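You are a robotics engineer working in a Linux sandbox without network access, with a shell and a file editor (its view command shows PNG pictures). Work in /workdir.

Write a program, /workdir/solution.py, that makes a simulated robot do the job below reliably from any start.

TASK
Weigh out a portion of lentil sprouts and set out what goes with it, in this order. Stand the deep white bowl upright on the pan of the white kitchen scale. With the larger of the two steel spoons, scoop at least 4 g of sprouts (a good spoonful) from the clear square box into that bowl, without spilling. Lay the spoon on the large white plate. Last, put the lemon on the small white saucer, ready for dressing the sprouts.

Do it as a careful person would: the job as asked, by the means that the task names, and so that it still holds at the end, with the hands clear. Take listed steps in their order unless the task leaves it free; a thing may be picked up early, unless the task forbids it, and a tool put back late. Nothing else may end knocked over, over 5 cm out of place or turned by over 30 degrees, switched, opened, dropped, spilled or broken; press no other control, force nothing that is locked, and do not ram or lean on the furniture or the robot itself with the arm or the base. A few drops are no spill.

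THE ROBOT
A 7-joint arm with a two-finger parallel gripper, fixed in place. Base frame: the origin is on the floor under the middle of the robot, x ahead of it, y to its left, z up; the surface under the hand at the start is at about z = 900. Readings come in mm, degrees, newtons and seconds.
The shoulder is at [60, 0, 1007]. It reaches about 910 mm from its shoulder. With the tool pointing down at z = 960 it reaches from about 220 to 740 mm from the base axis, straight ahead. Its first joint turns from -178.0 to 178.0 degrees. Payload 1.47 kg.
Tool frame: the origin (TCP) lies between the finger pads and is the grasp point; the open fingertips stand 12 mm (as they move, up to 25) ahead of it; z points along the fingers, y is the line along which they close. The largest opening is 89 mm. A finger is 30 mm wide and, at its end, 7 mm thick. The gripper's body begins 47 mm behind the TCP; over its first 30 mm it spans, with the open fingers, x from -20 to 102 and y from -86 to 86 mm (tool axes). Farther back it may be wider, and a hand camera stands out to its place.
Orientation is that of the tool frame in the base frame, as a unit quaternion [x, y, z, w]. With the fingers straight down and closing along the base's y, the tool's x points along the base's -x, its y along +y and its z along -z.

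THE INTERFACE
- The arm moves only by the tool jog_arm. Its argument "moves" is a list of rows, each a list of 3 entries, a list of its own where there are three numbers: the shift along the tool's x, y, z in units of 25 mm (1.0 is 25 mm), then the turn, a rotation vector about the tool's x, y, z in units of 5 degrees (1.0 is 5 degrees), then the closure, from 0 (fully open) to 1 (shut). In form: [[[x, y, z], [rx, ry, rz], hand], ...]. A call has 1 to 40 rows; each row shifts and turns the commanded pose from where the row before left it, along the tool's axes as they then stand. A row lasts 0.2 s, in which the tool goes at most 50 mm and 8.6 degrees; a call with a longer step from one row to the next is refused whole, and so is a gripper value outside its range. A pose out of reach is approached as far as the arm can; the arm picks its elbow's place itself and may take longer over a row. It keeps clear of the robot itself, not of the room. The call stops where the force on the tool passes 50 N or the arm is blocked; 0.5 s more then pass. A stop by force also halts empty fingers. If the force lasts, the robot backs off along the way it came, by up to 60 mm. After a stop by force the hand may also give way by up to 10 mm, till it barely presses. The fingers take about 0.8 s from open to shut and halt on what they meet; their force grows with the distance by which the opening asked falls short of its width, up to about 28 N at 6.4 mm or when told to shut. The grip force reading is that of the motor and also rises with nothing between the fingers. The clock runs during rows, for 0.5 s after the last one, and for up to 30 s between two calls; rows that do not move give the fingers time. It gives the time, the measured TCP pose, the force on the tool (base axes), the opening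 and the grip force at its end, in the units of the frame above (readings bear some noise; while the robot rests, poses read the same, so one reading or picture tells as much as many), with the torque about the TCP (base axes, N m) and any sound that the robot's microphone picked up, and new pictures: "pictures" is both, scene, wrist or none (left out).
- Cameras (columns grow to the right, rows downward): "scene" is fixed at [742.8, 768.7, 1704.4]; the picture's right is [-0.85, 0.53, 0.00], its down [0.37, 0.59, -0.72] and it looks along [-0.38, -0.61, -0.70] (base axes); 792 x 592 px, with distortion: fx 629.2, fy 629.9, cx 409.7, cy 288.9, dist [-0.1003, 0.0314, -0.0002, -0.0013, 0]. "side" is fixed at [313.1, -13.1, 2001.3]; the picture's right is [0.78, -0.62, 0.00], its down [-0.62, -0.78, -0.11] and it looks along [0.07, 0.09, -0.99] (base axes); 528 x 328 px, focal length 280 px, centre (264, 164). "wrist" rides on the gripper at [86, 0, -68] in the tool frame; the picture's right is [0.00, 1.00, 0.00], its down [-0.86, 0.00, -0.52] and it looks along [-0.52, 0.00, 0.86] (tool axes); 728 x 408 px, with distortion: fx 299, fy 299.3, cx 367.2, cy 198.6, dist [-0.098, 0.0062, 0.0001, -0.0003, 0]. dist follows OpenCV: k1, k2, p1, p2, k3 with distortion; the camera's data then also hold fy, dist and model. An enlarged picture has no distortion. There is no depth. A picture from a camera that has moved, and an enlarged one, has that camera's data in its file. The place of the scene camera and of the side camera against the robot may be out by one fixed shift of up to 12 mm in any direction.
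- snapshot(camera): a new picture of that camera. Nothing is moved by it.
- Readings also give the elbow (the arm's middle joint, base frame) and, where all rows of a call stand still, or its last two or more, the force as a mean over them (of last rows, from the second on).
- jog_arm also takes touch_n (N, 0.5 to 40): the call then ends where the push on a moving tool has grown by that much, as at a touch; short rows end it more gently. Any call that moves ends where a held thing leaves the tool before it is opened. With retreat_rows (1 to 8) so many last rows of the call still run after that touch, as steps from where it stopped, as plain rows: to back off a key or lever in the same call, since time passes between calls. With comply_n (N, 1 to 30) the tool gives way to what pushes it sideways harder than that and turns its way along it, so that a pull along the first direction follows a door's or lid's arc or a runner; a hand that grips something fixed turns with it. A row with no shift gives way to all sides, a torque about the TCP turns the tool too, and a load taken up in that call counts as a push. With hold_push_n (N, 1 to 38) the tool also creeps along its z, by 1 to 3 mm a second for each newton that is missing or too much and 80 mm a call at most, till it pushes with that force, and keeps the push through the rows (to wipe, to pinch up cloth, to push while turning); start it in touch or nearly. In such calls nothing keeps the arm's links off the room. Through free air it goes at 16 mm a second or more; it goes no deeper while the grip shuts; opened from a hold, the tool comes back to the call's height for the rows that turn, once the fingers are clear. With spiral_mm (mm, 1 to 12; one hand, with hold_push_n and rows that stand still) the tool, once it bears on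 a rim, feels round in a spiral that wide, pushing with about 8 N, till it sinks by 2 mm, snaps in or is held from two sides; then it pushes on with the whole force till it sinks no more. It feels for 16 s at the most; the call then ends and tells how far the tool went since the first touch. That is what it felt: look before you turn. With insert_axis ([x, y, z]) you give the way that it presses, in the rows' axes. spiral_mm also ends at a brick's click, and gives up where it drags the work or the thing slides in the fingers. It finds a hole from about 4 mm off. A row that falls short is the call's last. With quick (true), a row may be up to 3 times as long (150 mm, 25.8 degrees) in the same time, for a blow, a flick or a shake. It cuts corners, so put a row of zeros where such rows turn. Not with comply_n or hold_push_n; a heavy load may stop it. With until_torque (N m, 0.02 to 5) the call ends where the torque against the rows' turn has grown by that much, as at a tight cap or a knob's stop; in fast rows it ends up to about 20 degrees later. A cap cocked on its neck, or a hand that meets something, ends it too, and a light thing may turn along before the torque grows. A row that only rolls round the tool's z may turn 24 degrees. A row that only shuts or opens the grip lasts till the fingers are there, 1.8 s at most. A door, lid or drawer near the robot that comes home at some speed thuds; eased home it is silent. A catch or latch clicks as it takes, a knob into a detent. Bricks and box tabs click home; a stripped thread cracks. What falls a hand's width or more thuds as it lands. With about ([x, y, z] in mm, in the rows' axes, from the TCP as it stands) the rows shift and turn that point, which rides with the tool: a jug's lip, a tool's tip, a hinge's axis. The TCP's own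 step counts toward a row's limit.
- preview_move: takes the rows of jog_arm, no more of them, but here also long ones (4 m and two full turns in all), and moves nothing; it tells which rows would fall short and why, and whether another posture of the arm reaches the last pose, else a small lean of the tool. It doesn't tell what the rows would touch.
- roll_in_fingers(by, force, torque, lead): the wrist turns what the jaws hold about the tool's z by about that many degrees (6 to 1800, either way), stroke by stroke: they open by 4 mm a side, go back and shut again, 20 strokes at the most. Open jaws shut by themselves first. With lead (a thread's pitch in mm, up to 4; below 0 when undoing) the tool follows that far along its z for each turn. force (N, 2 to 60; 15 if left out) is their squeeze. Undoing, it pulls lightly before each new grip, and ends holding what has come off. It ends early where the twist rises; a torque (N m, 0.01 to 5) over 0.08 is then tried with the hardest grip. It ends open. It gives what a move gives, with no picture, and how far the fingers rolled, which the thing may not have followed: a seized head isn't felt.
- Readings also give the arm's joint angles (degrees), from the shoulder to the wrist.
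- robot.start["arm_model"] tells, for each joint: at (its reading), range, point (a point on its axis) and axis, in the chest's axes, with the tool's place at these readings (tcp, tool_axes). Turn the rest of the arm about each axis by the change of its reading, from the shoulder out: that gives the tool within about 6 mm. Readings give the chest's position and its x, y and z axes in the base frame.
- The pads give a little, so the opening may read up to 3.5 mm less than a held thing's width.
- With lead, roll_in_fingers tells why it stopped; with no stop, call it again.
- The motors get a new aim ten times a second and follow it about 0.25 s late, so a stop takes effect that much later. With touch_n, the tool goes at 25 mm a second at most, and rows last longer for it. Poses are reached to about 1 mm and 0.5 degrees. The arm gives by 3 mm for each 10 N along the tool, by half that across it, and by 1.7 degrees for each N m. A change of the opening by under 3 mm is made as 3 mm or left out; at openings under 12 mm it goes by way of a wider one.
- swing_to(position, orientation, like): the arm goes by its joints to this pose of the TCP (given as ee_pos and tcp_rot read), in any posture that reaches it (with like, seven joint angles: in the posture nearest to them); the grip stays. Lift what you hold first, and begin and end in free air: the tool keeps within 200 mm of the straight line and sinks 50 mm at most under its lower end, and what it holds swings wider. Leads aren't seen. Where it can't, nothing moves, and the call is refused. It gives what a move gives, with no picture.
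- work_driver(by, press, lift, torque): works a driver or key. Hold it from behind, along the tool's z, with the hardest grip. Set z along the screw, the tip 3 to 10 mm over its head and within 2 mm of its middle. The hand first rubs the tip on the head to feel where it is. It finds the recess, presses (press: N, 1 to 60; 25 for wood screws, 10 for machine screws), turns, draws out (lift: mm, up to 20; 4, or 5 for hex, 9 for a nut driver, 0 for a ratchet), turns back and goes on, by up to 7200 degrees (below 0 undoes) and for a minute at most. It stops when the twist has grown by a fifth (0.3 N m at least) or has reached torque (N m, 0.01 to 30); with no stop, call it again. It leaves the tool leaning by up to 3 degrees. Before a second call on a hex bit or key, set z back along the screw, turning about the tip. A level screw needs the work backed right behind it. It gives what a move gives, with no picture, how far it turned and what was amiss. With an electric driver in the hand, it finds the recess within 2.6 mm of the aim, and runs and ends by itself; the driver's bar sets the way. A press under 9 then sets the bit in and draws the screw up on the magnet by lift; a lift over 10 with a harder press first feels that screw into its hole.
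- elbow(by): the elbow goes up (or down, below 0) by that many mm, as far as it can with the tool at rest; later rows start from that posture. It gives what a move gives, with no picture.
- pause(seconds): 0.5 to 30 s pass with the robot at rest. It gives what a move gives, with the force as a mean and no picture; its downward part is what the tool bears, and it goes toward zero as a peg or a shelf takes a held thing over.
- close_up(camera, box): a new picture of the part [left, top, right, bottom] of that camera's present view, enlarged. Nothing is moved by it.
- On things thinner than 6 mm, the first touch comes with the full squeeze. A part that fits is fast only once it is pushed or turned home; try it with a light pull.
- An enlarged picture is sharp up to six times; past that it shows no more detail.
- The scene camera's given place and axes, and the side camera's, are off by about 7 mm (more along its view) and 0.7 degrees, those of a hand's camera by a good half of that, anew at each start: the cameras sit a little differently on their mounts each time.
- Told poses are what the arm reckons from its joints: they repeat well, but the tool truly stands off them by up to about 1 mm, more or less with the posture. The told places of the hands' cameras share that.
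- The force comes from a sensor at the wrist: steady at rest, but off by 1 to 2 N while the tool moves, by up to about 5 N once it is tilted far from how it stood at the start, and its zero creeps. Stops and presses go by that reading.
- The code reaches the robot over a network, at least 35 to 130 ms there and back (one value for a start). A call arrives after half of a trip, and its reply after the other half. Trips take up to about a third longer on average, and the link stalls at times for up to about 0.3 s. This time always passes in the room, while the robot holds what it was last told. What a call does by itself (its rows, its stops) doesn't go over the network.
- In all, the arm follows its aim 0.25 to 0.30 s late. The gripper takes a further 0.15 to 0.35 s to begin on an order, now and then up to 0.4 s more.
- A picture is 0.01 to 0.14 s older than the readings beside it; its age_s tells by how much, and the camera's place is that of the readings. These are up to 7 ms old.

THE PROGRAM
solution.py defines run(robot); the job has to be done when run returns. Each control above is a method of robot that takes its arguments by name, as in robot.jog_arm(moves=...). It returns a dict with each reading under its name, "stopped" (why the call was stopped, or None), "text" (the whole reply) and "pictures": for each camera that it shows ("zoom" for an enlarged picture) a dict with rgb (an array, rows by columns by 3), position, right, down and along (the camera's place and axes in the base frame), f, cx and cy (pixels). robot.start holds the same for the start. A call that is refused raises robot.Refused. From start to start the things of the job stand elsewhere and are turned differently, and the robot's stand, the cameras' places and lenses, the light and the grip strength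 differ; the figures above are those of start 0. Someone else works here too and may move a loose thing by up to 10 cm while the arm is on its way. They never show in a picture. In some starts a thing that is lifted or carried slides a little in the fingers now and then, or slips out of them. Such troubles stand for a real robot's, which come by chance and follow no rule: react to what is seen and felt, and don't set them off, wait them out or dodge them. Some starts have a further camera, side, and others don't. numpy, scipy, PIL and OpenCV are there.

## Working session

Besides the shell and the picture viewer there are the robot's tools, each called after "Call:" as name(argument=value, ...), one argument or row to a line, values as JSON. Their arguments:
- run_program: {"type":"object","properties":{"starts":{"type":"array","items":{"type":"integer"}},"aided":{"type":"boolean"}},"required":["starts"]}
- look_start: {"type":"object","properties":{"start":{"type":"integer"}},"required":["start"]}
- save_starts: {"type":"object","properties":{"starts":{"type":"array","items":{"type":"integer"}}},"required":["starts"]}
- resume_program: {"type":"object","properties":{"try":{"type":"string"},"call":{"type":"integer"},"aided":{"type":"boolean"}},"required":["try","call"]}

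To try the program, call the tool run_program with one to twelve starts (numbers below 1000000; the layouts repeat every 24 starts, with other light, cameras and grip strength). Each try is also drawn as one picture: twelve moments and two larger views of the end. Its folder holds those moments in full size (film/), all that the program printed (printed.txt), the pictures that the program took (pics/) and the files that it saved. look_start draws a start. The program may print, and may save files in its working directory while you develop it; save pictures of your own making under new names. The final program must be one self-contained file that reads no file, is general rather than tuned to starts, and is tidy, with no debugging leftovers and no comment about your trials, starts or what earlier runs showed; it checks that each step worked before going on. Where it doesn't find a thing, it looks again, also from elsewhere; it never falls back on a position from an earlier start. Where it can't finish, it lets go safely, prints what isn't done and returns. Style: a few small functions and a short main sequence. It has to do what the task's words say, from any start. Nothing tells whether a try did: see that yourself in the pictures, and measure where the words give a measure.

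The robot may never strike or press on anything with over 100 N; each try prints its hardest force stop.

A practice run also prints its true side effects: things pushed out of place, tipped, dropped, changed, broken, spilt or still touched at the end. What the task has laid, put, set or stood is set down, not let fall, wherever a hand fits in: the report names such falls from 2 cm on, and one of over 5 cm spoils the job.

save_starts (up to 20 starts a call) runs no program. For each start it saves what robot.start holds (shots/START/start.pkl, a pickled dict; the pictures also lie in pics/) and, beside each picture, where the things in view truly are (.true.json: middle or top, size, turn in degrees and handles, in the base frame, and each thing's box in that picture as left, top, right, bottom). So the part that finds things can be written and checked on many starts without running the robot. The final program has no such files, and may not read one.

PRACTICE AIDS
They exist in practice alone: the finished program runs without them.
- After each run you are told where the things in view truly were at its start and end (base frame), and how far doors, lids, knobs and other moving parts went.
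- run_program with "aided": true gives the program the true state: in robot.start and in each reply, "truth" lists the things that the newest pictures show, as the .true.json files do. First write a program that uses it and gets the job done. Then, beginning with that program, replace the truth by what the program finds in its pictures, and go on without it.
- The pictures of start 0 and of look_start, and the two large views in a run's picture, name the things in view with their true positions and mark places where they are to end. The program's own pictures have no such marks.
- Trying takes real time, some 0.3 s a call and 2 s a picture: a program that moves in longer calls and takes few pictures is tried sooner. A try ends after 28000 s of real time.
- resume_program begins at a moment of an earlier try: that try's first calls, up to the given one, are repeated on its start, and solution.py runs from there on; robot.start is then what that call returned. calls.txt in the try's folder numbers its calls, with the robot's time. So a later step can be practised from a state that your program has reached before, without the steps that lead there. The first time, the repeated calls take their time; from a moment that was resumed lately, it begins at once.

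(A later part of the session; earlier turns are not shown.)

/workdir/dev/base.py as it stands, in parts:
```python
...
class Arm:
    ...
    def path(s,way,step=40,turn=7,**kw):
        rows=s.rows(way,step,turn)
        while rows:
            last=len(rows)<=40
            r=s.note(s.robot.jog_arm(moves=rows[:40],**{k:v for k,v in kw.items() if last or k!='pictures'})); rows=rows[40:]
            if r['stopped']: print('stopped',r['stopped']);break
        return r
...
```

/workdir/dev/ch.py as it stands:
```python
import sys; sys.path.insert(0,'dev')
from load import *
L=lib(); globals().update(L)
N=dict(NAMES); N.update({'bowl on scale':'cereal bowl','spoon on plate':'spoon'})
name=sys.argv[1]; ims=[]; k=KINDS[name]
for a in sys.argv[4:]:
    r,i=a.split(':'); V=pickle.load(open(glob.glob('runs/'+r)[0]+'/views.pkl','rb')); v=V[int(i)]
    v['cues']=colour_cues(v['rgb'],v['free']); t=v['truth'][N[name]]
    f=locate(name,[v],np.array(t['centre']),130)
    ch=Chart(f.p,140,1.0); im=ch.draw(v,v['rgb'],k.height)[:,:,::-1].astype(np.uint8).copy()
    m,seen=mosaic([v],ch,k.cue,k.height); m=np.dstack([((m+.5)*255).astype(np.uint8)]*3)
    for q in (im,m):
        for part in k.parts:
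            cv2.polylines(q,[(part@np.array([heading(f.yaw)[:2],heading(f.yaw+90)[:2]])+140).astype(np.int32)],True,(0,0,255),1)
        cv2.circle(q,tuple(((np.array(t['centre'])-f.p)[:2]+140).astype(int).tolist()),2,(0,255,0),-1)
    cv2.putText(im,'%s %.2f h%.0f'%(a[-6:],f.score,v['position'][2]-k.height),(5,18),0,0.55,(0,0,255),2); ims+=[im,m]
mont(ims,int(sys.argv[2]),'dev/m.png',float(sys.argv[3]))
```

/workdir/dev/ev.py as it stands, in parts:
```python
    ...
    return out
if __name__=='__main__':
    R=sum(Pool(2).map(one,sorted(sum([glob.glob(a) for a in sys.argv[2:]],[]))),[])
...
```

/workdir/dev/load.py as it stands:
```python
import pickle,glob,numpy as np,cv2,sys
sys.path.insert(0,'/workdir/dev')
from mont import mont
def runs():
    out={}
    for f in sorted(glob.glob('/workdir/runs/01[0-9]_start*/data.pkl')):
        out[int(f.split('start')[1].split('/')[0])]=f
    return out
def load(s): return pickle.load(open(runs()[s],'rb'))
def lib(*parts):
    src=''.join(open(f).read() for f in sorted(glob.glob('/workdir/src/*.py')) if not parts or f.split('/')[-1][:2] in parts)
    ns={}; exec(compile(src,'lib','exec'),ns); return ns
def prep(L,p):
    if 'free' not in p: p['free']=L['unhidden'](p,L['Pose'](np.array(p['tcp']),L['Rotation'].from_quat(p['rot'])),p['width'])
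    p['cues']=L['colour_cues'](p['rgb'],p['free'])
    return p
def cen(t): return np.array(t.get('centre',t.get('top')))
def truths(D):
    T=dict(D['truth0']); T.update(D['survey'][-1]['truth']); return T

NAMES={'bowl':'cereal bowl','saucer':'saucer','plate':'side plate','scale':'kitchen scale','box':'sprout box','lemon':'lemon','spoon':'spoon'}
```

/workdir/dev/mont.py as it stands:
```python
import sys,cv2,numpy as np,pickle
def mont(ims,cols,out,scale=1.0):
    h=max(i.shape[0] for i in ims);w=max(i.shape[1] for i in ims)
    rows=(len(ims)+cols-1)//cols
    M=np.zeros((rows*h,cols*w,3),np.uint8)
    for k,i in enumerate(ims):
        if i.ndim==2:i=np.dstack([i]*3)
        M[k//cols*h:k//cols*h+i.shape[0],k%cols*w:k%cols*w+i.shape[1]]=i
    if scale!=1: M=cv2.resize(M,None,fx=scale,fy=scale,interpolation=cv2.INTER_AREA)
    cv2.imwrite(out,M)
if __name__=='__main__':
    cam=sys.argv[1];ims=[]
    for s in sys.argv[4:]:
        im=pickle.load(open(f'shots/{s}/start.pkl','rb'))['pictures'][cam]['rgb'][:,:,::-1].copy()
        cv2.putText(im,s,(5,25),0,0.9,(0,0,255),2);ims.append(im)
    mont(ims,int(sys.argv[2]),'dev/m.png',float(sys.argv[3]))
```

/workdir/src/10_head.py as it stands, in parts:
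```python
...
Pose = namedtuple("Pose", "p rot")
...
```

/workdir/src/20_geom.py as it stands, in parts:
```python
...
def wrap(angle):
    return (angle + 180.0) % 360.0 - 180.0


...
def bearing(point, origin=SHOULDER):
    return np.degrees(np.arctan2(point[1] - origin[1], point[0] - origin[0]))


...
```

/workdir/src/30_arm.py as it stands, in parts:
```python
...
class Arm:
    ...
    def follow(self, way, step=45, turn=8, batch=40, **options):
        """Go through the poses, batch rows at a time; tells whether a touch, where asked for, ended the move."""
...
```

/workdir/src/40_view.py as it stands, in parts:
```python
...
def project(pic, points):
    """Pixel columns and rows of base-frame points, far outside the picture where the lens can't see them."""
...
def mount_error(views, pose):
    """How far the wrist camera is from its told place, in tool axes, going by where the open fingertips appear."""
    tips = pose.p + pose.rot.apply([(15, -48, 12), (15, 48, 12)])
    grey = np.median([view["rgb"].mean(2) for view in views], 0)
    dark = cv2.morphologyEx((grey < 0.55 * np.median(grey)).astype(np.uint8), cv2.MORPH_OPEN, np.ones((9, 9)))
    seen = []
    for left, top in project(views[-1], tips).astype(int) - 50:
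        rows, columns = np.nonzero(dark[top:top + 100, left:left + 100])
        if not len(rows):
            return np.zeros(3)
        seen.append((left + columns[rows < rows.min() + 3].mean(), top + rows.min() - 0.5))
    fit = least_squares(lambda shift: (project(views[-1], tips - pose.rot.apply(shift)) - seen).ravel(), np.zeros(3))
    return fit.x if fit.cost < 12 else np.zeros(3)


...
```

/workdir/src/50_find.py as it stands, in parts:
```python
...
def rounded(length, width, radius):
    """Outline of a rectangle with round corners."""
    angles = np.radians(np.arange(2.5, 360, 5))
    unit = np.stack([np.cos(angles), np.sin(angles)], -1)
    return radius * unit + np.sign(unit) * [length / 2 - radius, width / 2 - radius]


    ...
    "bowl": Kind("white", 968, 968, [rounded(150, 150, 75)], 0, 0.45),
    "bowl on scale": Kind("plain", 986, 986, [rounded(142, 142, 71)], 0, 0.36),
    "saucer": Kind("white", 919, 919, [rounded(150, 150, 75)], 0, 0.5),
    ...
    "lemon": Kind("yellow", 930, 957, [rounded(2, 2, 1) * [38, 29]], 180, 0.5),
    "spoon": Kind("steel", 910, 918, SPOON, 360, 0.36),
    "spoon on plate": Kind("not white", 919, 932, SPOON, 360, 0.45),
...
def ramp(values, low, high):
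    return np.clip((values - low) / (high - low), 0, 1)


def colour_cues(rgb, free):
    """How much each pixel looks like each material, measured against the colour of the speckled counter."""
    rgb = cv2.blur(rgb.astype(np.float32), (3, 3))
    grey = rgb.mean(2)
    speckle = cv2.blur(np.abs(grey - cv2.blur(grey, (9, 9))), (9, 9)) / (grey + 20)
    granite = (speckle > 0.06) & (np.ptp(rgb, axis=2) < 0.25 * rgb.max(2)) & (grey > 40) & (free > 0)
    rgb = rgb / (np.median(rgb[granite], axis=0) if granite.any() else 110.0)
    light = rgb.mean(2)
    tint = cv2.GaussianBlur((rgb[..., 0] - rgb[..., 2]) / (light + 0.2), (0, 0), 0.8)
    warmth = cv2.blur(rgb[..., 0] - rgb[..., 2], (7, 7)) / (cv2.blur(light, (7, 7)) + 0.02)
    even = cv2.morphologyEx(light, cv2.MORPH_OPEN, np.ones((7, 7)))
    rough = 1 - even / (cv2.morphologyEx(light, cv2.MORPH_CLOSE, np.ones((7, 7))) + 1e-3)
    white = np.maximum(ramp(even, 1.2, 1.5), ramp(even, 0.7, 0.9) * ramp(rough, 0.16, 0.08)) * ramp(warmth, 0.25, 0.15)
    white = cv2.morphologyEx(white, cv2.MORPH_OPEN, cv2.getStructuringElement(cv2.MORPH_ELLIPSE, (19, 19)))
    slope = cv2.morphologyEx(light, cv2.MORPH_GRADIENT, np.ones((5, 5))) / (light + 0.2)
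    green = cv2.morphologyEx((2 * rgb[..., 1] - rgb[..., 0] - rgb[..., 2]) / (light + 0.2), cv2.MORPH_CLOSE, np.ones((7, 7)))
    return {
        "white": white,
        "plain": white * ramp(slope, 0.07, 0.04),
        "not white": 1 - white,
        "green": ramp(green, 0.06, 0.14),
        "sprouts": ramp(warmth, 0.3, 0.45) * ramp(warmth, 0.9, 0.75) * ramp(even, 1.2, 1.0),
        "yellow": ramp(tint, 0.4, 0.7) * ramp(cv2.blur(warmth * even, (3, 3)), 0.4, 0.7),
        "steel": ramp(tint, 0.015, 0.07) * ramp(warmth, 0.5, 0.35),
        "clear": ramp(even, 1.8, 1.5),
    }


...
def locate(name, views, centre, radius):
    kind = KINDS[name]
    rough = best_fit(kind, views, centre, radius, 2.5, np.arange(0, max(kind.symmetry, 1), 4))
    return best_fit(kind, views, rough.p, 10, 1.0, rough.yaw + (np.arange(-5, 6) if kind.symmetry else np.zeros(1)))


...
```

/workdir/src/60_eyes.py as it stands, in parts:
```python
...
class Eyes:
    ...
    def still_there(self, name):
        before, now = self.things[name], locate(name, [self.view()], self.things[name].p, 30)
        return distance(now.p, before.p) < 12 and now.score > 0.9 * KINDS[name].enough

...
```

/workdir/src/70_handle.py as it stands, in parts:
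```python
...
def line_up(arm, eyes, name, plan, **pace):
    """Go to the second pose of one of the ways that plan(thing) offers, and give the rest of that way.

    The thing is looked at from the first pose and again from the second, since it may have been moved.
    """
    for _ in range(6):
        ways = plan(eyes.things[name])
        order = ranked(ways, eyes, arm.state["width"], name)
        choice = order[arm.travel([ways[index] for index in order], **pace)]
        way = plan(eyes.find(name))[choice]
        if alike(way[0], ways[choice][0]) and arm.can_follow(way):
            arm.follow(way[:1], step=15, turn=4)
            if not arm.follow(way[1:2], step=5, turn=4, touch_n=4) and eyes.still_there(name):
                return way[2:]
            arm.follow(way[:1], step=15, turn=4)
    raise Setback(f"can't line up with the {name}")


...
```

```bash
cd /workdir; for s in 79 91 85; do echo == $s; grep -B4 -A8 -m1 "SETBACK" runs/021_start$s/log.txt | cut -c1-150 | grep -v "88.7"; grep -A40 -m1 SETBACK runs/021_start$s/log.txt | grep "MOVED\|r680"; done; cat > dev/st.py <<'E'
import glob,re,collections,sys,numpy as np
D=collections.defaultdict(list); H=collections.defaultdict(list)
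for f in sorted(sum([glob.glob('runs/%s*/log.txt'%a) for a in sys.argv[1:]],[])):
    s=f.split('/')[1]
    for l in open(f):
        m=re.match(r'  see (.*) r(\d+) v\d+ ([-\d.]+) .* err \[(.*)\]',l)
        if m: D[m[1]].append((float(m[3]),np.linalg.norm([float(x) for x in m[4].split()]),s[9:],m[2]))
        m=re.match(r'  in hand (\w+) off \[(.*)\] tilt (\d+)',l)
        if m: H[m[1]].append((np.linalg.norm([float(x) for x in m[2].split()]).round(),s[9:],m[2]))
        if 'no way' in l or 'Traceback' in l or ('MOVED' in l and not re.search(r'-> \[[^\]]*(952|92[123]|932)\.0\]',l)): print(s,l[:130].rstrip())
for k in sorted(D): 
    A=sorted(D[k]); print(k,len(A),'low',[(a[0],round(a[1]),a[2],a[3]) for a in A[:2]],'maxerr',sorted((round(a[1]),a[2]) for a in A)[-2:])
for k in H: print(k,[(float(a),b,c) for a,b,c in sorted(H[k])[-3:]])
E
python3 dev/st.py 021
```

```text
== 79
53.1 [   3  457 1013    0    0   20] [  7  -2 -14 113  20  74 -16] F [-0.2, 0.0, 0.0] w 49.9   touch
  see bowl r30 v12 0.64 [512. 103.] 0.0 err [-2. -6.]
57.3 [  4 458 966  -1   0  20] [  8   0 -13 118  22  66 -18] F [-0.3, -0.2, 0.0] w 49.9   touch
58.9 [  4 458 966  -1   0  20] [  8   0 -12 118  21  66 -17] F [-0.5, -0.7, 0.2] w 12.8   
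SETBACK the bowl slid in the fingers
60.5 [   4  458 1009   -1    0   20] [  7  -2 -12 114  20  72 -15] F [-0.4, -0.8, -1.2] w 21.2 bowl  
61.5 [   4  457 1065   -1    0   19] [  7  -3 -12 106  19  81 -12] F [-0.5, -0.3, -3.6] w 19.7 bowl  
62.4 [   4  459 1066   -1    0   20] [  7  -3 -12 105  19  81 -12] F [-0.4, -0.6, -3.3] w 19.7 bowl  
69.7 [  4 458 968  -1   0  20] [  7   0 -12 118  22  67 -18] F [-0.1, -0.1, -2.9] w 12.8 bowl  touch
70.9 [  4 458 968  -1   0  20] [  7   0 -12 118  22  67 -18] F [-0.2, -0.2, 0.2] w 38.3   
72.1 [   3  458 1001    1    0   20] [  6  -1 -13 114  20  72 -17] F [-0.3, -0.3, -0.1] w 38.3   
73.1 [   3  458 1060    0    0   20] [  6  -2 -13 106  19  81 -14] F [-0.3, 0.0, -0.9] w 38.3   
73.9 [   3  458 1081    1    0   20] [  6  -2 -13 102  19  84 -13] F [-0.6, -0.2, -0.6] w 38.3   
  see bowl r680 v20 0.85 [512. 107.] 0.0 err [-1. -2.]
  MOVED cereal bowl [620.0, 361.0, 966.0] 76.0 -> [621.0, 361.0, 952.0] 75.0 tilt 0
== 91
43.9 [  19  377 1013    2    0   20] [ 23 -18 -14 128  16  73 -17] F [0.1, 0.1, -0.3] w 50.0   touch
  see bowl r30 v9 0.60 [387. 197.] 0.0 err [ 1. -7.]
48.1 [ 20 377 967   1   0  20] [ 24 -15 -14 134  18  66 -18] F [0.6, -0.2, 0.1] w 50.0   touch
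49.7 [ 20 377 966   1   0  20] [ 24 -15 -13 134  18  66 -18] F [0.3, -0.3, 0.1] w 12.4   
SETBACK the bowl slid in the fingers
51.3 [  20  377 1008    1    0   20] [ 24 -17 -13 128  16  73 -16] F [0.0, -0.4, -3.3] w 18.0 bowl  
52.3 [  20  377 1066    1    0   20] [ 26 -18 -15 120  15  82 -12] F [0.0, 0.0, -3.6] w 18.0 bowl  
53.2 [  20  378 1067    1    0   20] [ 26 -18 -15 120  15  82 -12] F [0.1, 0.2, -3.4] w 18.0 bowl  
60.5 [ 20 378 969   1   0  20] [ 26 -16 -15 134  17  66 -18] F [0.2, 0.3, -3.1] w 12.4 bowl  touch
61.9 [ 20 378 969   1   0  20] [ 26 -16 -15 134  17  66 -18] F [0.0, 0.3, 0.0] w 38.0   
63.1 [  19  378 1002    3    0   20] [ 25 -17 -16 129  16  72 -17] F [0.2, 0.1, -0.2] w 38.0   
64.3 [  19  377 1062    3    0   20] [ 25 -18 -15 121  15  81 -14] F [0.8, 0.2, -0.4] w 38.0   
65.1 [  19  377 1080    3    0   20] [ 25 -18 -15 118  15  84 -13] F [0.6, 0.2, -0.3] w 38.0   
  see bowl r680 v17 0.83 [388. 200.] 0.0 err [ 1. -2.]
  MOVED cereal bowl [584.0, 398.0, 966.0] -16.0 -> [585.0, 398.0, 952.0] -16.0 tilt 0
== 85
103.7 [ 56 355 965 177 -30   0] [ 160  -44  -85  110  -28  104 -145] F [-0.2, 0.0, 0.3] w 33.5   touch
  see spoon r30 v15 0.63 [253. 287.] 232 err [1. 1.]
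107.5 [ 56 340 930 177 -30   0] [ 157  -46  -85  117  -30   99 -144] F [-0.4, 0.0, 0.5] w 33.5   touch
108.9 [ 56 340 930 177 -30   0] [ 157  -46  -85  117  -30   99 -144] F [-0.1, -0.1, 0.4] w 6.6   
SETBACK the spoon slipped out of the fingers
110.5 [ 56 339 950 177 -30   0] [ 156  -45  -83  115  -28  102 -144] F [-0.3, 0.1, 0.3] w 0.0  stopped in row 4: the held thing left the tool; the com
112.1 [  56  339 1080  177  -30    0] [ 157  -38  -76   97  -21  119 -145] F [-0.1, 0.1, 0.1] w 0.0   
117.8 [  -1  400 1180   90    0    0] [  1 -11  -1  94   0  98 -90] F [-0.3, 0.0, 0.3] w 88.9   
119.4 [  -4  404 1188   98  -19    0] [  -3   -7  -12   88   17  104 -105] F [-0.3, 0.0, 0.2] w 88.9   
  MOVED spoon [252.0, 286.0, 909.0] -127.0 -> [255.0, 289.0, 909.0] -127.0 tilt 0
121.8 [  10  405 1187   98  -19    0] [   4   -6   -5   88   18  104 -106] F [-0.3, -0.2, 0.3] w 88.9   
124.3 [  24  404 1188   99  -19    0] [  10   -7    2   89   18  104 -107] F [-0.1, 0.2, 0.4] w 88.9   
126.6 [  38  403 1187   98  -19    0] [  16   -7    9   89   19  104 -107] F [-0.5, 0.1, 0.3] w 88.9   
  MOVED spoon [252.0, 286.0, 909.0] -127.0 -> [255.0, 289.0, 909.0] -127.0 tilt 0
  see spoon r680 v23 0.46 [258. 291.] 233 err [3. 2.]
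021_start79   MOVED cereal bowl [496.0, 156.0, 934.0] 134.0 -> [514.0, 109.0, 934.0] 133.0 tilt 0
021_start85   MOVED spoon [252.0, 286.0, 909.0] -127.0 -> [255.0, 289.0, 909.0] -127.0 tilt 0
bowl 45 low [(0.27, 11, '79', '30'), (0.54, 2, '83', '30')] maxerr [(7, '91'), (11, '79')]
bowl on scale 36 low [(0.38, 7, '92', '30'), (0.4, 6, '92', '130')] maxerr [(7, '92'), (7, '92')]
box 36 low [(0.46, 3, '86', '30'), (0.46, 4, '79', '30')] maxerr [(7, '92'), (9, '87')]
lemon 48 low [(0.75, 3, '88', '680'), (0.76, 8, '92', '30')] maxerr [(11, '87'), (13, '87')]
plate 36 low [(0.55, 3, '87', '30'), (0.64, 1, '92', '30')] maxerr [(4, '90'), (6, '87')]
saucer 36 low [(0.64, 4, '79', '130'), (0.66, 2, '89', '130')] maxerr [(7, '92'), (8, '89')]
scale 36 low [(0.6, 3, '86', '130'), (0.6, 4, '83', '130')] maxerr [(6, '87'), (6, '89')]
spoon 39 low [(0.39, 3, '88', '130'), (0.45, 2, '85', '680')] maxerr [(9, '87'), (9, '87')]
spoon on plate 12 low [(0.54, 6, '88', '130'), (0.64, 9, '84', '130')] maxerr [(8, '91'), (9, '84')]
bowl [(4.0, '92', '3. 2. 2.'), (5.0, '82', '3. 3. 2.'), (5.0, '85', ' 3. -3. -2.')]
spoon [(9.0, '87', ' 9. -1. -0.'), (9.0, '87', ' 9. -2.  0.'), (9.0, '87', ' 9. -2.  0.')]
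lemon [(8.0, '92', '-8.  0. -0.'), (11.0, '87', '11. -2. -0.'), (11.0, '87', '11. -2. -0.')]
```

```bash
cd /workdir && grep -h mount runs/021*/log.txt | tr '\n' ' '; echo; grep "see" runs/021_start87/log.txt | head -22; grep "see bowl on" runs/021_start92/log.txt; grep "see spoon" runs/021_start88/log.txt; python3 dev/ch.py "bowl on scale" 6 0.8 021_start92:13 021_start92:18 021_start92:19 && cp dev/m.png dev/m1.png; python3 dev/ch.py "spoon" 6 0.8 021_start88:14 021_start88:15 021_start87:14; python3 - <<'E'
import cv2,numpy as np
cv2.imwrite('dev/m.png',np.vstack([cv2.imread('dev/m1.png'),cv2.imread('dev/m.png')]))
E
```

```text
  mount [-2.9 -0.1  1.6]   mount [ 7.6 -0.7  3.6]   mount [-5.3  3.   4.2]   mount [-5.1 -2.2 10. ]   mount [ 2.2  4.6 -1.5]   mount [-6.3  1.1  2.6]   mount [0. 0. 0.]   mount [ 0.4 -3.1  4.3]   mount [3.2 2.  1.4]   mount [-2.4 -1.9  2.5]   mount [-4.5 -2.5  8.6]   mount [0. 0. 0.] 
  see bowl r680 v7 0.79 [ 475. -178.] 0.0 err [ 0. -4.]
  see scale r680 v7 0.74 [628. -35.] 0 err [ 3. -3.]
  see display r100 v7 0.78 [542. -35.] 177 err None
  see spoon r680 v7 0.70 [372. 177.] 0 err [ 2. -3.]
  see box r680 v7 0.68 [572. 198.] 90 err [ 2. -2.]
  see plate r680 v7 0.74 [378. 449.] 0.0 err [6. 0.]
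  see lemon r680 v7 0.78 [351. 110.] 176 err [ 0. -3.]
  see saucer r680 v7 0.84 [624. 441.] 0.0 err [ 4. -1.]
  see bowl r130 v8 0.76 [ 472. -172.] 0.0 err [-3.  2.]
  see bowl r30 v9 0.62 [ 472. -171.] 0.0 err [-3.  3.]
  see scale r130 v10 0.92 [623. -26.] 0 err [-2.  6.]
  see scale r30 v11 0.94 [623. -26.] 0 err [-2.  6.]
  see display r130 v12 0.82 [534. -32.] 177 err None
  see bowl on scale r130 v13 0.61 [641. -25.] 0.0 err [-3.  1.]
  see spoon r130 v14 0.76 [361. 180.] 0 err [-9. -0.]
  see spoon r30 v15 0.72 [361. 180.] 0 err [-9. -0.]
  see box r130 v16 0.70 [563. 202.] -1 err [-7.  2.]
  see box r30 v17 0.46 [563. 206.] 7 err [-7.  6.]
  see bowl on scale r130 v18 0.88 [641. -23.] 0.0 err [-3.  3.]
  see bowl on scale r30 v19 0.79 [641. -22.] 0.0 err [-3.  4.]
  see display r130 v20 0.87 [533. -31.] 3 err None
  see plate r130 v21 0.68 [371. 446.] 0.0 err [-1. -3.]
  see bowl on scale r130 v13 0.40 [ 705. -126.] 0.0 err [5. 3.]
  see bowl on scale r130 v18 0.45 [ 704. -123.] 0.0 err [4. 6.]
  see bowl on scale r30 v19 0.38 [ 696. -123.] 0.0 err [-4.  6.]
  see spoon r680 v7 0.50 [385. 252.] 250 err [4. 2.]
  see spoon r130 v14 0.39 [378. 250.] 249 err [-3. -0.]
  see spoon r30 v15 0.45 [379. 252.] 250 err [-2.  2.]
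  see spoon on plate r130 v23 0.54 [358. 588.] 63 err [ 0. -6.]
```

View /workdir/dev/m.png

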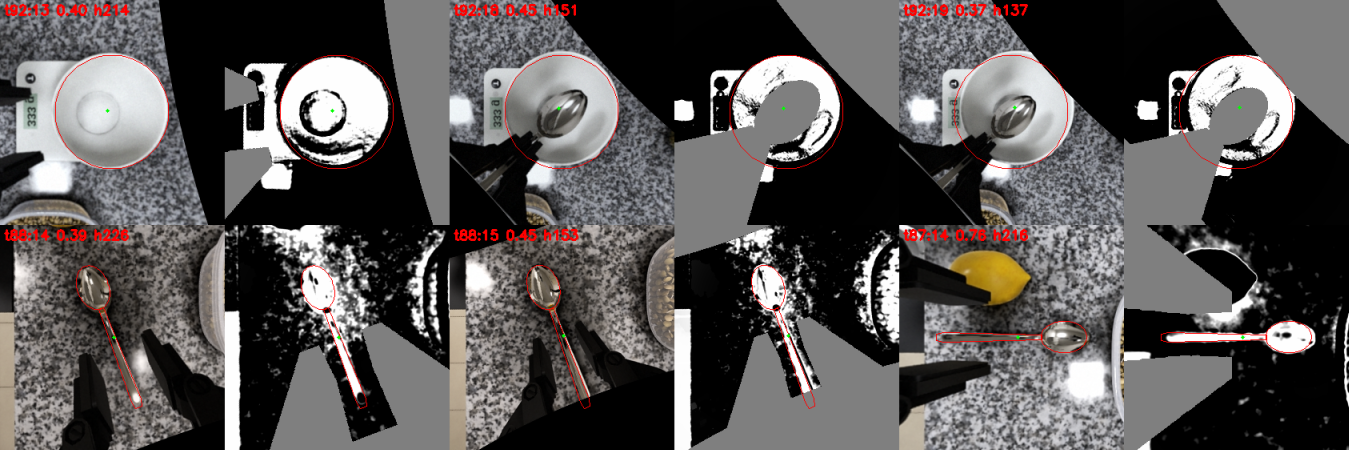

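```bash
cd /workdir && cat > dev/t5.py <<'E'
import sys; sys.path.insert(0,'dev')
from load import *
L=lib(); globals().update(L)
ims=[]
for d in ['021_start87','021_start92']:
    V=pickle.load(open('runs/'+d+'/views.pkl','rb'))[:8]
    grey=np.median([v['rgb'].mean(2) for v in V],0)
    dark = cv2.morphologyEx((grey < 0.55 * np.median(grey)).astype(np.uint8), cv2.MORPH_OPEN, np.ones((9, 9)))
    v=V[-1]; P=Pose(v['tcp'],Rotation.from_quat(v['rot'])); tips = P.p + P.rot.apply([(15, -48, 12), (15, 48, 12)])
    for m in (np.clip(grey*2,0,255),dark*255):
        im=np.dstack([cv2.resize(m.astype(np.uint8)[190:330,200:540],None,fx=2,fy=2)]*3)
        for u in project(v,tips): cv2.circle(im,tuple(((u-[200,190])*2).astype(int).tolist()),2,(0,0,255),-1)
        ims.append(im)
    for left, top in project(v, tips).astype(int) - 50:
        rows, columns = np.nonzero(dark[top:top + 100, left:left + 100]); print(left + columns[rows < rows.min() + 3].mean(), top + rows.min() - 0.5,left+50,top+50)
mont(ims,2,'dev/m.png',1)
E
python3 dev/t5.py
```

```text
183.11111111111111 201.5 232 252
509.6666666666667 272.5 498 252
182.8 200.5 232 251
494.6666666666667 250.5 500 250
```

View /workdir/dev/m.png

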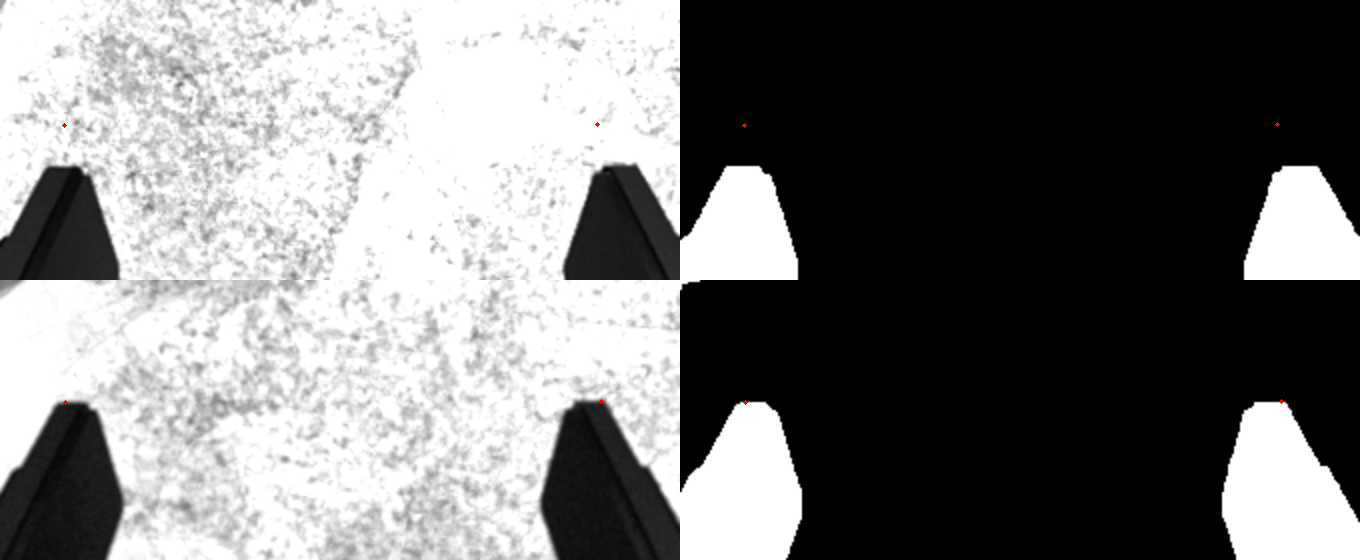

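```bash
cd /workdir && cat > dev/sub.py <<'E'
def sub(f,*pairs):
    s=open(f).read()
    for a,b in zip(pairs[::2],pairs[1::2]):
        assert a in s,(f,a)
        s=s.replace(a,b)
    open(f,'w').write(s)
E
python3 - <<'E'
import sys; sys.path.insert(0,'dev')
from sub import sub
sub('src/40_view.py','''        rows, columns = np.nonzero(dark[top:top + 100, left:left + 100])
        if not len(rows):
            return np.zeros(3)
''','''        blobs = cv2.connectedComponents(dark[top:top + 100, left:left + 100])[1]
        rows, columns = np.nonzero(blobs == blobs[-1, 50])
''','fit.cost < 12 else','fit.cost < 12 and np.linalg.norm(fit.x) < 20 else')
E
cat > dev/ev2.py <<'E'
"""variants of the cues: true score, error, best score more than 25 mm from the truth"""
import sys,time; sys.path.insert(0,'/workdir/dev')
from load import *
from multiprocessing import Pool
cv2.setNumThreads(1)
src=''.join(open(f).read() for f in sorted(glob.glob('/workdir/src/*.py')))
exec(open(sys.argv[1]).read())
LIBS=[]
for var in VARIANTS:
    s=src
    for a,b in zip(var[::2],var[1::2]):
        assert a in s,a
        s=s.replace(a,b)
    ns={}; exec(compile(s,'lib','exec'),ns); LIBS.append(ns)
N=dict(NAMES); N.update({'bowl on scale':'cereal bowl','spoon on plate':'spoon'})
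def one(d):
    V=pickle.load(open(d+'/views.pkl','rb')); out=[]
    for k,L in enumerate(LIBS):
        for v in V: v.pop('cues',None)
        for i,v in enumerate(V):
            for name,n,c,r in v.get('asks',[]):
                t=v['truth'].get(N.get(name))
                if name not in KINDS or n not in NS or t is None: continue
                vs=V[i-n+1:i+1]
                for p in vs:
                    if 'cues' not in p: p['cues']=L['colour_cues'](p['rgb'],p['free'])
                if r==30 and np.linalg.norm((c-t['centre'])[:2])>20: continue
                f=L['locate'](name,vs,c if n==1 else np.array(t['centre']),min(r,130))
                g=L['locate'](name,vs,np.array(t['centre'])+L['heading'](t['yaw']+90)*(85 if n==1 else 230),40 if n==1 else 150)
                out.append((name,n,str(v['held']),k,d[-10:],i,f.score,np.linalg.norm((f.p-t['centre'])[:2]),g.score))
    return out
if __name__=='__main__':
    R=sum(Pool(2).map(one,sorted(sum([glob.glob('runs/%s*'%a) for a in sys.argv[2:]],[]))),[])
    for key in sorted({r[:4] for r in R}):
        S=[r for r in R if r[:4]==key]; w=min(S,key=lambda r:r[6])
        print(key,len(S),'score',np.percentile([r[6] for r in S],[0,10,50]).round(2),w[4:6],'err',np.percentile([r[7] for r in S],[50,100]).round(1),'false',np.percentile([r[8] for r in S],[50,100]).round(2))
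E
cat > dev/v1.py <<'E'
KINDS=['bowl on scale']; NS=[1]
S="slope = cv2.morphologyEx(light, cv2.MORPH_GRADIENT, np.ones((5, 5))) / (light + 0.2)"
VARIANTS=[[],
 [S,"slope = cv2.morphologyEx(light - cv2.blur(light, (11, 11)), cv2.MORPH_GRADIENT, np.ones((5, 5))) / (light + 0.2)"],
 ['ramp(slope, 0.07, 0.04)','ramp(slope, 0.11, 0.06)'],
 [S,"slope = cv2.morphologyEx(light - cv2.blur(light, (11, 11)), cv2.MORPH_GRADIENT, np.ones((7, 7))) / (light + 0.2)",'ramp(slope, 0.07, 0.04)','ramp(slope, 0.08, 0.05)','rounded(142, 142, 71)','rounded(139, 139, 69.5)'],
]
E
cat > dev/v2.py <<'E'
KINDS=['spoon']; NS=[1,8]
S='ramp(tint, 0.015, 0.07)'
W='    white = np.max'
def bg(k): return [S,'ramp(tint - shade, 0.015, 0.07)',W,'    shade = cv2.medianBlur((250 * ramp(tint, -0.05, 0.05)).astype(np.uint8), %d) / 2500 - 0.05\n'%k+W]
VARIANTS=[[],bg(101),bg(151)]
E
time python3 dev/ev2.py dev/v1.py 018 021; time python3 dev/ev2.py dev/v2.py 018 021
```

```text
('bowl on scale', 1, 'None', 0) 24 score [0.4  0.45 0.49] ('21_start92', 13) err [3.5 6.5] false [0.12 0.22]
('bowl on scale', 1, 'None', 1) 24 score [0.43 0.46 0.5 ] ('21_start92', 13) err [4.6 7.5] false [0.1  0.21]
('bowl on scale', 1, 'None', 2) 24 score [0.51 0.54 0.59] ('21_start92', 13) err [3.8 6.2] false [0.11 0.21]
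('bowl on scale', 1, 'None', 3) 24 score [0.5  0.54 0.59] ('21_start92', 13) err [3.7 7.1] false [0.1  0.21]
('bowl on scale', 1, 'spoon', 0) 46 score [0.38 0.51 0.57] ('21_start92', 19) err [4.  7.7] false [0.09 0.26]
('bowl on scale', 1, 'spoon', 1) 46 score [0.43 0.54 0.59] ('21_start92', 19) err [4.1 8.1] false [0.07 0.2 ]
('bowl on scale', 1, 'spoon', 2) 46 score [0.44 0.57 0.64] ('21_start92', 19) err [3.5 6.5] false [0.07 0.24]
('bowl on scale', 1, 'spoon', 3) 46 score [0.52 0.63 0.7 ] ('21_start92', 19) err [3.4 8.1] false [0.07 0.18]
('spoon', 1, 'None', 0) 62 score [0.39 0.54 0.69] ('21_start88', 14) err [3.2 8.8] false [0.32 0.46]
('spoon', 1, 'None', 1) 62 score [0.49 0.57 0.67] ('18_start64', 18) err [3.4 8.8] false [0.34 0.44]
('spoon', 1, 'None', 2) 62 score [0.5  0.6  0.68] ('18_start64', 17) err [3.4 8.8] false [0.33 0.45]
('spoon', 8, 'None', 0) 29 score [0.44 0.51 0.65] ('21_start85', 7) err [2.7 5.1] false [0.22 0.31]
('spoon', 8, 'None', 1) 29 score [0.45 0.55 0.64] ('21_start85', 7) err [2.7 5.1] false [0.2  0.27]
('spoon', 8, 'None', 2) 29 score [0.45 0.54 0.64] ('21_start85', 7) err [2.7 5.1] false [0.21 0.28]
real	0m22.232s
user	0m40.295s
sys	0m2.079s

real	2m26.166s
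user	4m16.542s
sys	0m4.972s
```

```bash
cd /workdir && python3 - <<'E'
import sys; sys.path.insert(0,'dev')
from sub import sub
sub('src/50_find.py',"slope = cv2.morphologyEx(light, cv2.MORPH_GRADIENT, np.ones((5, 5))) / (light + 0.2)","edge = cv2.morphologyEx(light - cv2.blur(light, (11, 11)), cv2.MORPH_GRADIENT, np.ones((7, 7))) / (light + 0.2)",
'ramp(slope, 0.07, 0.04)','ramp(edge, 0.08, 0.05)','rounded(142, 142, 71)], 0, 0.36','rounded(139, 139, 69.5)], 0, 0.4',
'ramp(tint, 0.015, 0.07)','ramp(tint - shade, 0.015, 0.07)',
'    warmth =','    shade = cv2.medianBlur((250 * ramp(tint, -0.05, 0.05)).astype(np.uint8), 151) / 2500 - 0.05\n    warmth =',
'SPOON, 360, 0.36','SPOON, 360, 0.39')
sub('src/70_handle.py','    for _ in range(6):','    for rounds in range(6):',
'''            if not arm.follow(way[1:2], step=5, turn=4, touch_n=4) and eyes.still_there(name):
''','''            if not arm.follow(way[1:2], step=5, turn=4, touch_n=4) and (rounds > 3 or eyes.still_there(name)):
''')
E
for f in runs/018*/log.txt runs/021*/log.txt; do echo -n "${f:5:12} "; grep "in hand spoon" $f | head -7 | sed 's/.*tilt \([0-9]*\) w \(.*\)/\1(\2)/' | tr '\n' ' '; echo; done
```

```text
018_start62/ 1(7.2) 38(7.2) 3(7.2) 1(7.2) 3(7.2) 3(7.2) 3(7.2) 
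018_start64/ 13(6.8) 41(6.8) 14(6.8) 13(6.8) 16(6.8) 15(6.8) 14(6.8) 
018_start65/ 1(7.3) 39(7.3) 3(7.3) 1(7.3) 10(7.3) 8(7.3) 8(7.3) 
018_start73/ 3(6.8) 38(6.8) 4(6.8) 3(6.8) 5(6.8) 4(6.8) 4(6.8) 
018_start74/ 4(7.3) 38(7.3) 2(7.3) 3(7.3) 2(7.3) 12(7.3) 12(7.3) 
018_start75/ 4(6.7) 41(6.7) 4(6.7) 4(6.7) 8(6.7) 15(6.3) 14(6.3) 
018_start76/ 25(6.7) 48(6.7) 25(6.7) 26(6.7) 35(6.4) 35(6.4) 36(6.4) 
018_start77/ 1(7.2) 38(7.2) 3(7.2) 1(7.2) 6(7.2) 3(7.2) 3(7.2) 
018_start78/ 3(6.6) 38(6.6) 4(6.6) 3(6.6) 7(6.6) 3(6.6) 4(6.6) 
018_start79/ 4(7.2) 39(7.2) 13(7.2) 40(7.2) 17(7.2) 42(7.2) 18(7.2) 
018_start80/ 4(6.6) 38(6.6) 4(6.6) 3(6.6) 3(6.6) 4(6.6) 4(6.6) 
018_start81/ 1(6.6) 38(6.6) 2(6.6) 3(6.6) 5(6.6) 9(6.6) 9(6.6) 
021_start79/ 3(7.2) 41(7.2) 2(7.2) 3(7.2) 2(7.2) 10(7.2) 10(7.2) 
021_start82/ 6(6.8) 39(6.8) 7(6.8) 6(6.8) 7(6.8) 8(6.8) 8(6.8) 
021_start83/ 1(7.3) 38(7.3) 4(7.3) 1(7.3) 5(7.3) 4(7.3) 4(7.3) 
021_start84/ 15(7.3) 41(7.3) 21(7.3) 21(7.3) 26(7.3) 30(6.7) 31(6.7) 
021_start85/ 0(6.6) 38(6.6) 3(6.6) 1(6.6) 1(6.6) 3(6.6) 3(6.6) 
021_start86/ 8(7.3) 39(7.3) 8(7.3) 8(7.3) 8(7.3) 9(7.3) 9(7.3) 
021_start87/ 2(7.3) 38(7.3) 4(7.3) 3(7.3) 9(7.3) 4(7.3) 4(7.3) 
021_start88/ 10(6.8) 39(6.8) 7(6.8) 7(6.8) 11(6.8) 9(6.8) 9(6.8) 
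021_start89/ 2(7.2) 38(7.2) 3(7.2) 1(7.2) 9(7.2) 8(7.2) 8(7.2) 
021_start90/ 0(6.8) 38(6.8) 3(6.8) 0(6.8) 1(6.8) 3(6.8) 3(6.8) 
021_start91/ 12(7.2) 40(7.2) 12(7.2) 12(7.2) 13(7.2) 13(7.2) 14(7.2) 
021_start92/ 2(6.8) 38(6.8) 4(6.8) 2(6.8) 3(6.8) 4(6.8) 3(6.8) 
```

```bash
cd /workdir && cat > dev/t6.py <<'E'
import sys; sys.path.insert(0,'dev')
from load import *
L=lib(); globals().update(L)
for d in sorted(sum([glob.glob('runs/%s*'%a) for a in sys.argv[1:]],[])):
    V=pickle.load(open(d+'/views.pkl','rb'))
    for i,v in enumerate(V[:-1]):
        if v['held'] is None and V[i+1]['held']=='spoon':
            t=v['truth']['spoon']; R=Rotation.from_quat(v['rot']); y=R.apply([0,1,0])
            v['cues']=colour_cues(v['rgb'],v['free']); f=locate('spoon',[v],np.array(t['centre']),20)
            print(d[5:],'true lat %.1f'%((t['centre']-v['tcp'])@y),'seen lat %.1f'%((f.p-v['tcp'])@y),'dyaw %.1f'%wrap(f.yaw-bearing(R.apply([1,0,0]),(0,0))),'lying tilt',t['tilt'],'held tilt',V[i+1]['truth']['spoon']['tilt'],'w',V[i+1]['width'])
E
python3 dev/t6.py 018 021; python3 - <<'E'
import pickle,cv2,sys
sys.path.insert(0,'dev')
from mont import mont
ims=[]
for r,i in [('018_start76',18),('018_start76',19),('021_start84',15),('021_start84',16),('021_start90',15),('021_start90',16)]:
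    v=pickle.load(open('runs/%s/views.pkl'%r,'rb'))[i]; ims.append(cv2.resize(v['rgb'][40:408,285:450,::-1],None,fx=1.4,fy=1.4,interpolation=cv2.INTER_CUBIC))
mont(ims,6,'dev/m.png',1)
E
```

```text
018_start62 true lat -0.6 seen lat 0.4 dyaw 0.0 lying tilt 0 held tilt 1 w 7.2
018_start64 true lat 0.7 seen lat 1.5 dyaw 0.2 lying tilt 14 held tilt 13 w 6.8
018_start65 true lat 0.9 seen lat -0.1 dyaw -1.2 lying tilt 0 held tilt 1 w 7.3
018_start73 true lat 1.7 seen lat 1.1 dyaw 0.2 lying tilt 0 held tilt 3 w 6.8
018_start74 true lat -1.9 seen lat -0.5 dyaw 0.2 lying tilt 0 held tilt 4 w 7.3
018_start75 true lat 1.3 seen lat 0.0 dyaw 0.6 lying tilt 0 held tilt 4 w 6.7
018_start76 true lat 0.5 seen lat -0.7 dyaw -0.1 lying tilt 14 held tilt 25 w 6.7
018_start77 true lat 0.8 seen lat -0.1 dyaw 0.8 lying tilt 0 held tilt 1 w 7.2
018_start78 true lat 1.2 seen lat 0.2 dyaw 0.0 lying tilt 0 held tilt 3 w 6.6
018_start79 true lat -1.3 seen lat -0.0 dyaw -0.2 lying tilt 0 held tilt 4 w 7.2
018_start79 true lat -1.1 seen lat 0.3 dyaw -0.3 lying tilt 4 held tilt 13 w 7.2
018_start79 true lat -3.2 seen lat -2.0 dyaw -1.1 lying tilt 17 held tilt 17 w 7.2
018_start79 true lat -2.7 seen lat -0.8 dyaw -0.2 lying tilt 17 held tilt 18 w 7.2
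018_start80 true lat 0.3 seen lat 0.3 dyaw 0.0 lying tilt 0 held tilt 4 w 6.6
018_start81 true lat -0.1 seen lat 0.6 dyaw 0.3 lying tilt 0 held tilt 1 w 6.6
021_start79 true lat -0.2 seen lat 0.9 dyaw -0.2 lying tilt 0 held tilt 3 w 7.2
021_start82 true lat 1.9 seen lat 0.9 dyaw -0.0 lying tilt 0 held tilt 6 w 6.8
021_start83 true lat 0.0 seen lat -0.9 dyaw -1.2 lying tilt 0 held tilt 1 w 7.3
021_start84 true lat -3.8 seen lat -1.0 dyaw 0.0 lying tilt 0 held tilt 15 w 7.3
021_start85 true lat 0.8 seen lat -2.0 dyaw -2.2 lying tilt 0 held tilt 0 w 6.6
021_start86 true lat 2.1 seen lat 1.1 dyaw -0.2 lying tilt 0 held tilt 8 w 7.3
021_start87 true lat 0.3 seen lat 0.3 dyaw -0.1 lying tilt 0 held tilt 2 w 7.3
021_start88 true lat -2.8 seen lat -0.7 dyaw 0.8 lying tilt 0 held tilt 10 w 6.8
021_start89 true lat 0.8 seen lat 1.8 dyaw -0.9 lying tilt 0 held tilt 2 w 7.2
021_start90 true lat 0.5 seen lat -0.6 dyaw -1.2 lying tilt 0 held tilt 0 w 6.8
021_start91 true lat -4.0 seen lat -0.6 dyaw 0.1 lying tilt 0 held tilt 12 w 7.2
021_start92 true lat -0.2 seen lat 0.5 dyaw -0.0 lying tilt 0 held tilt 2 w 6.8
```

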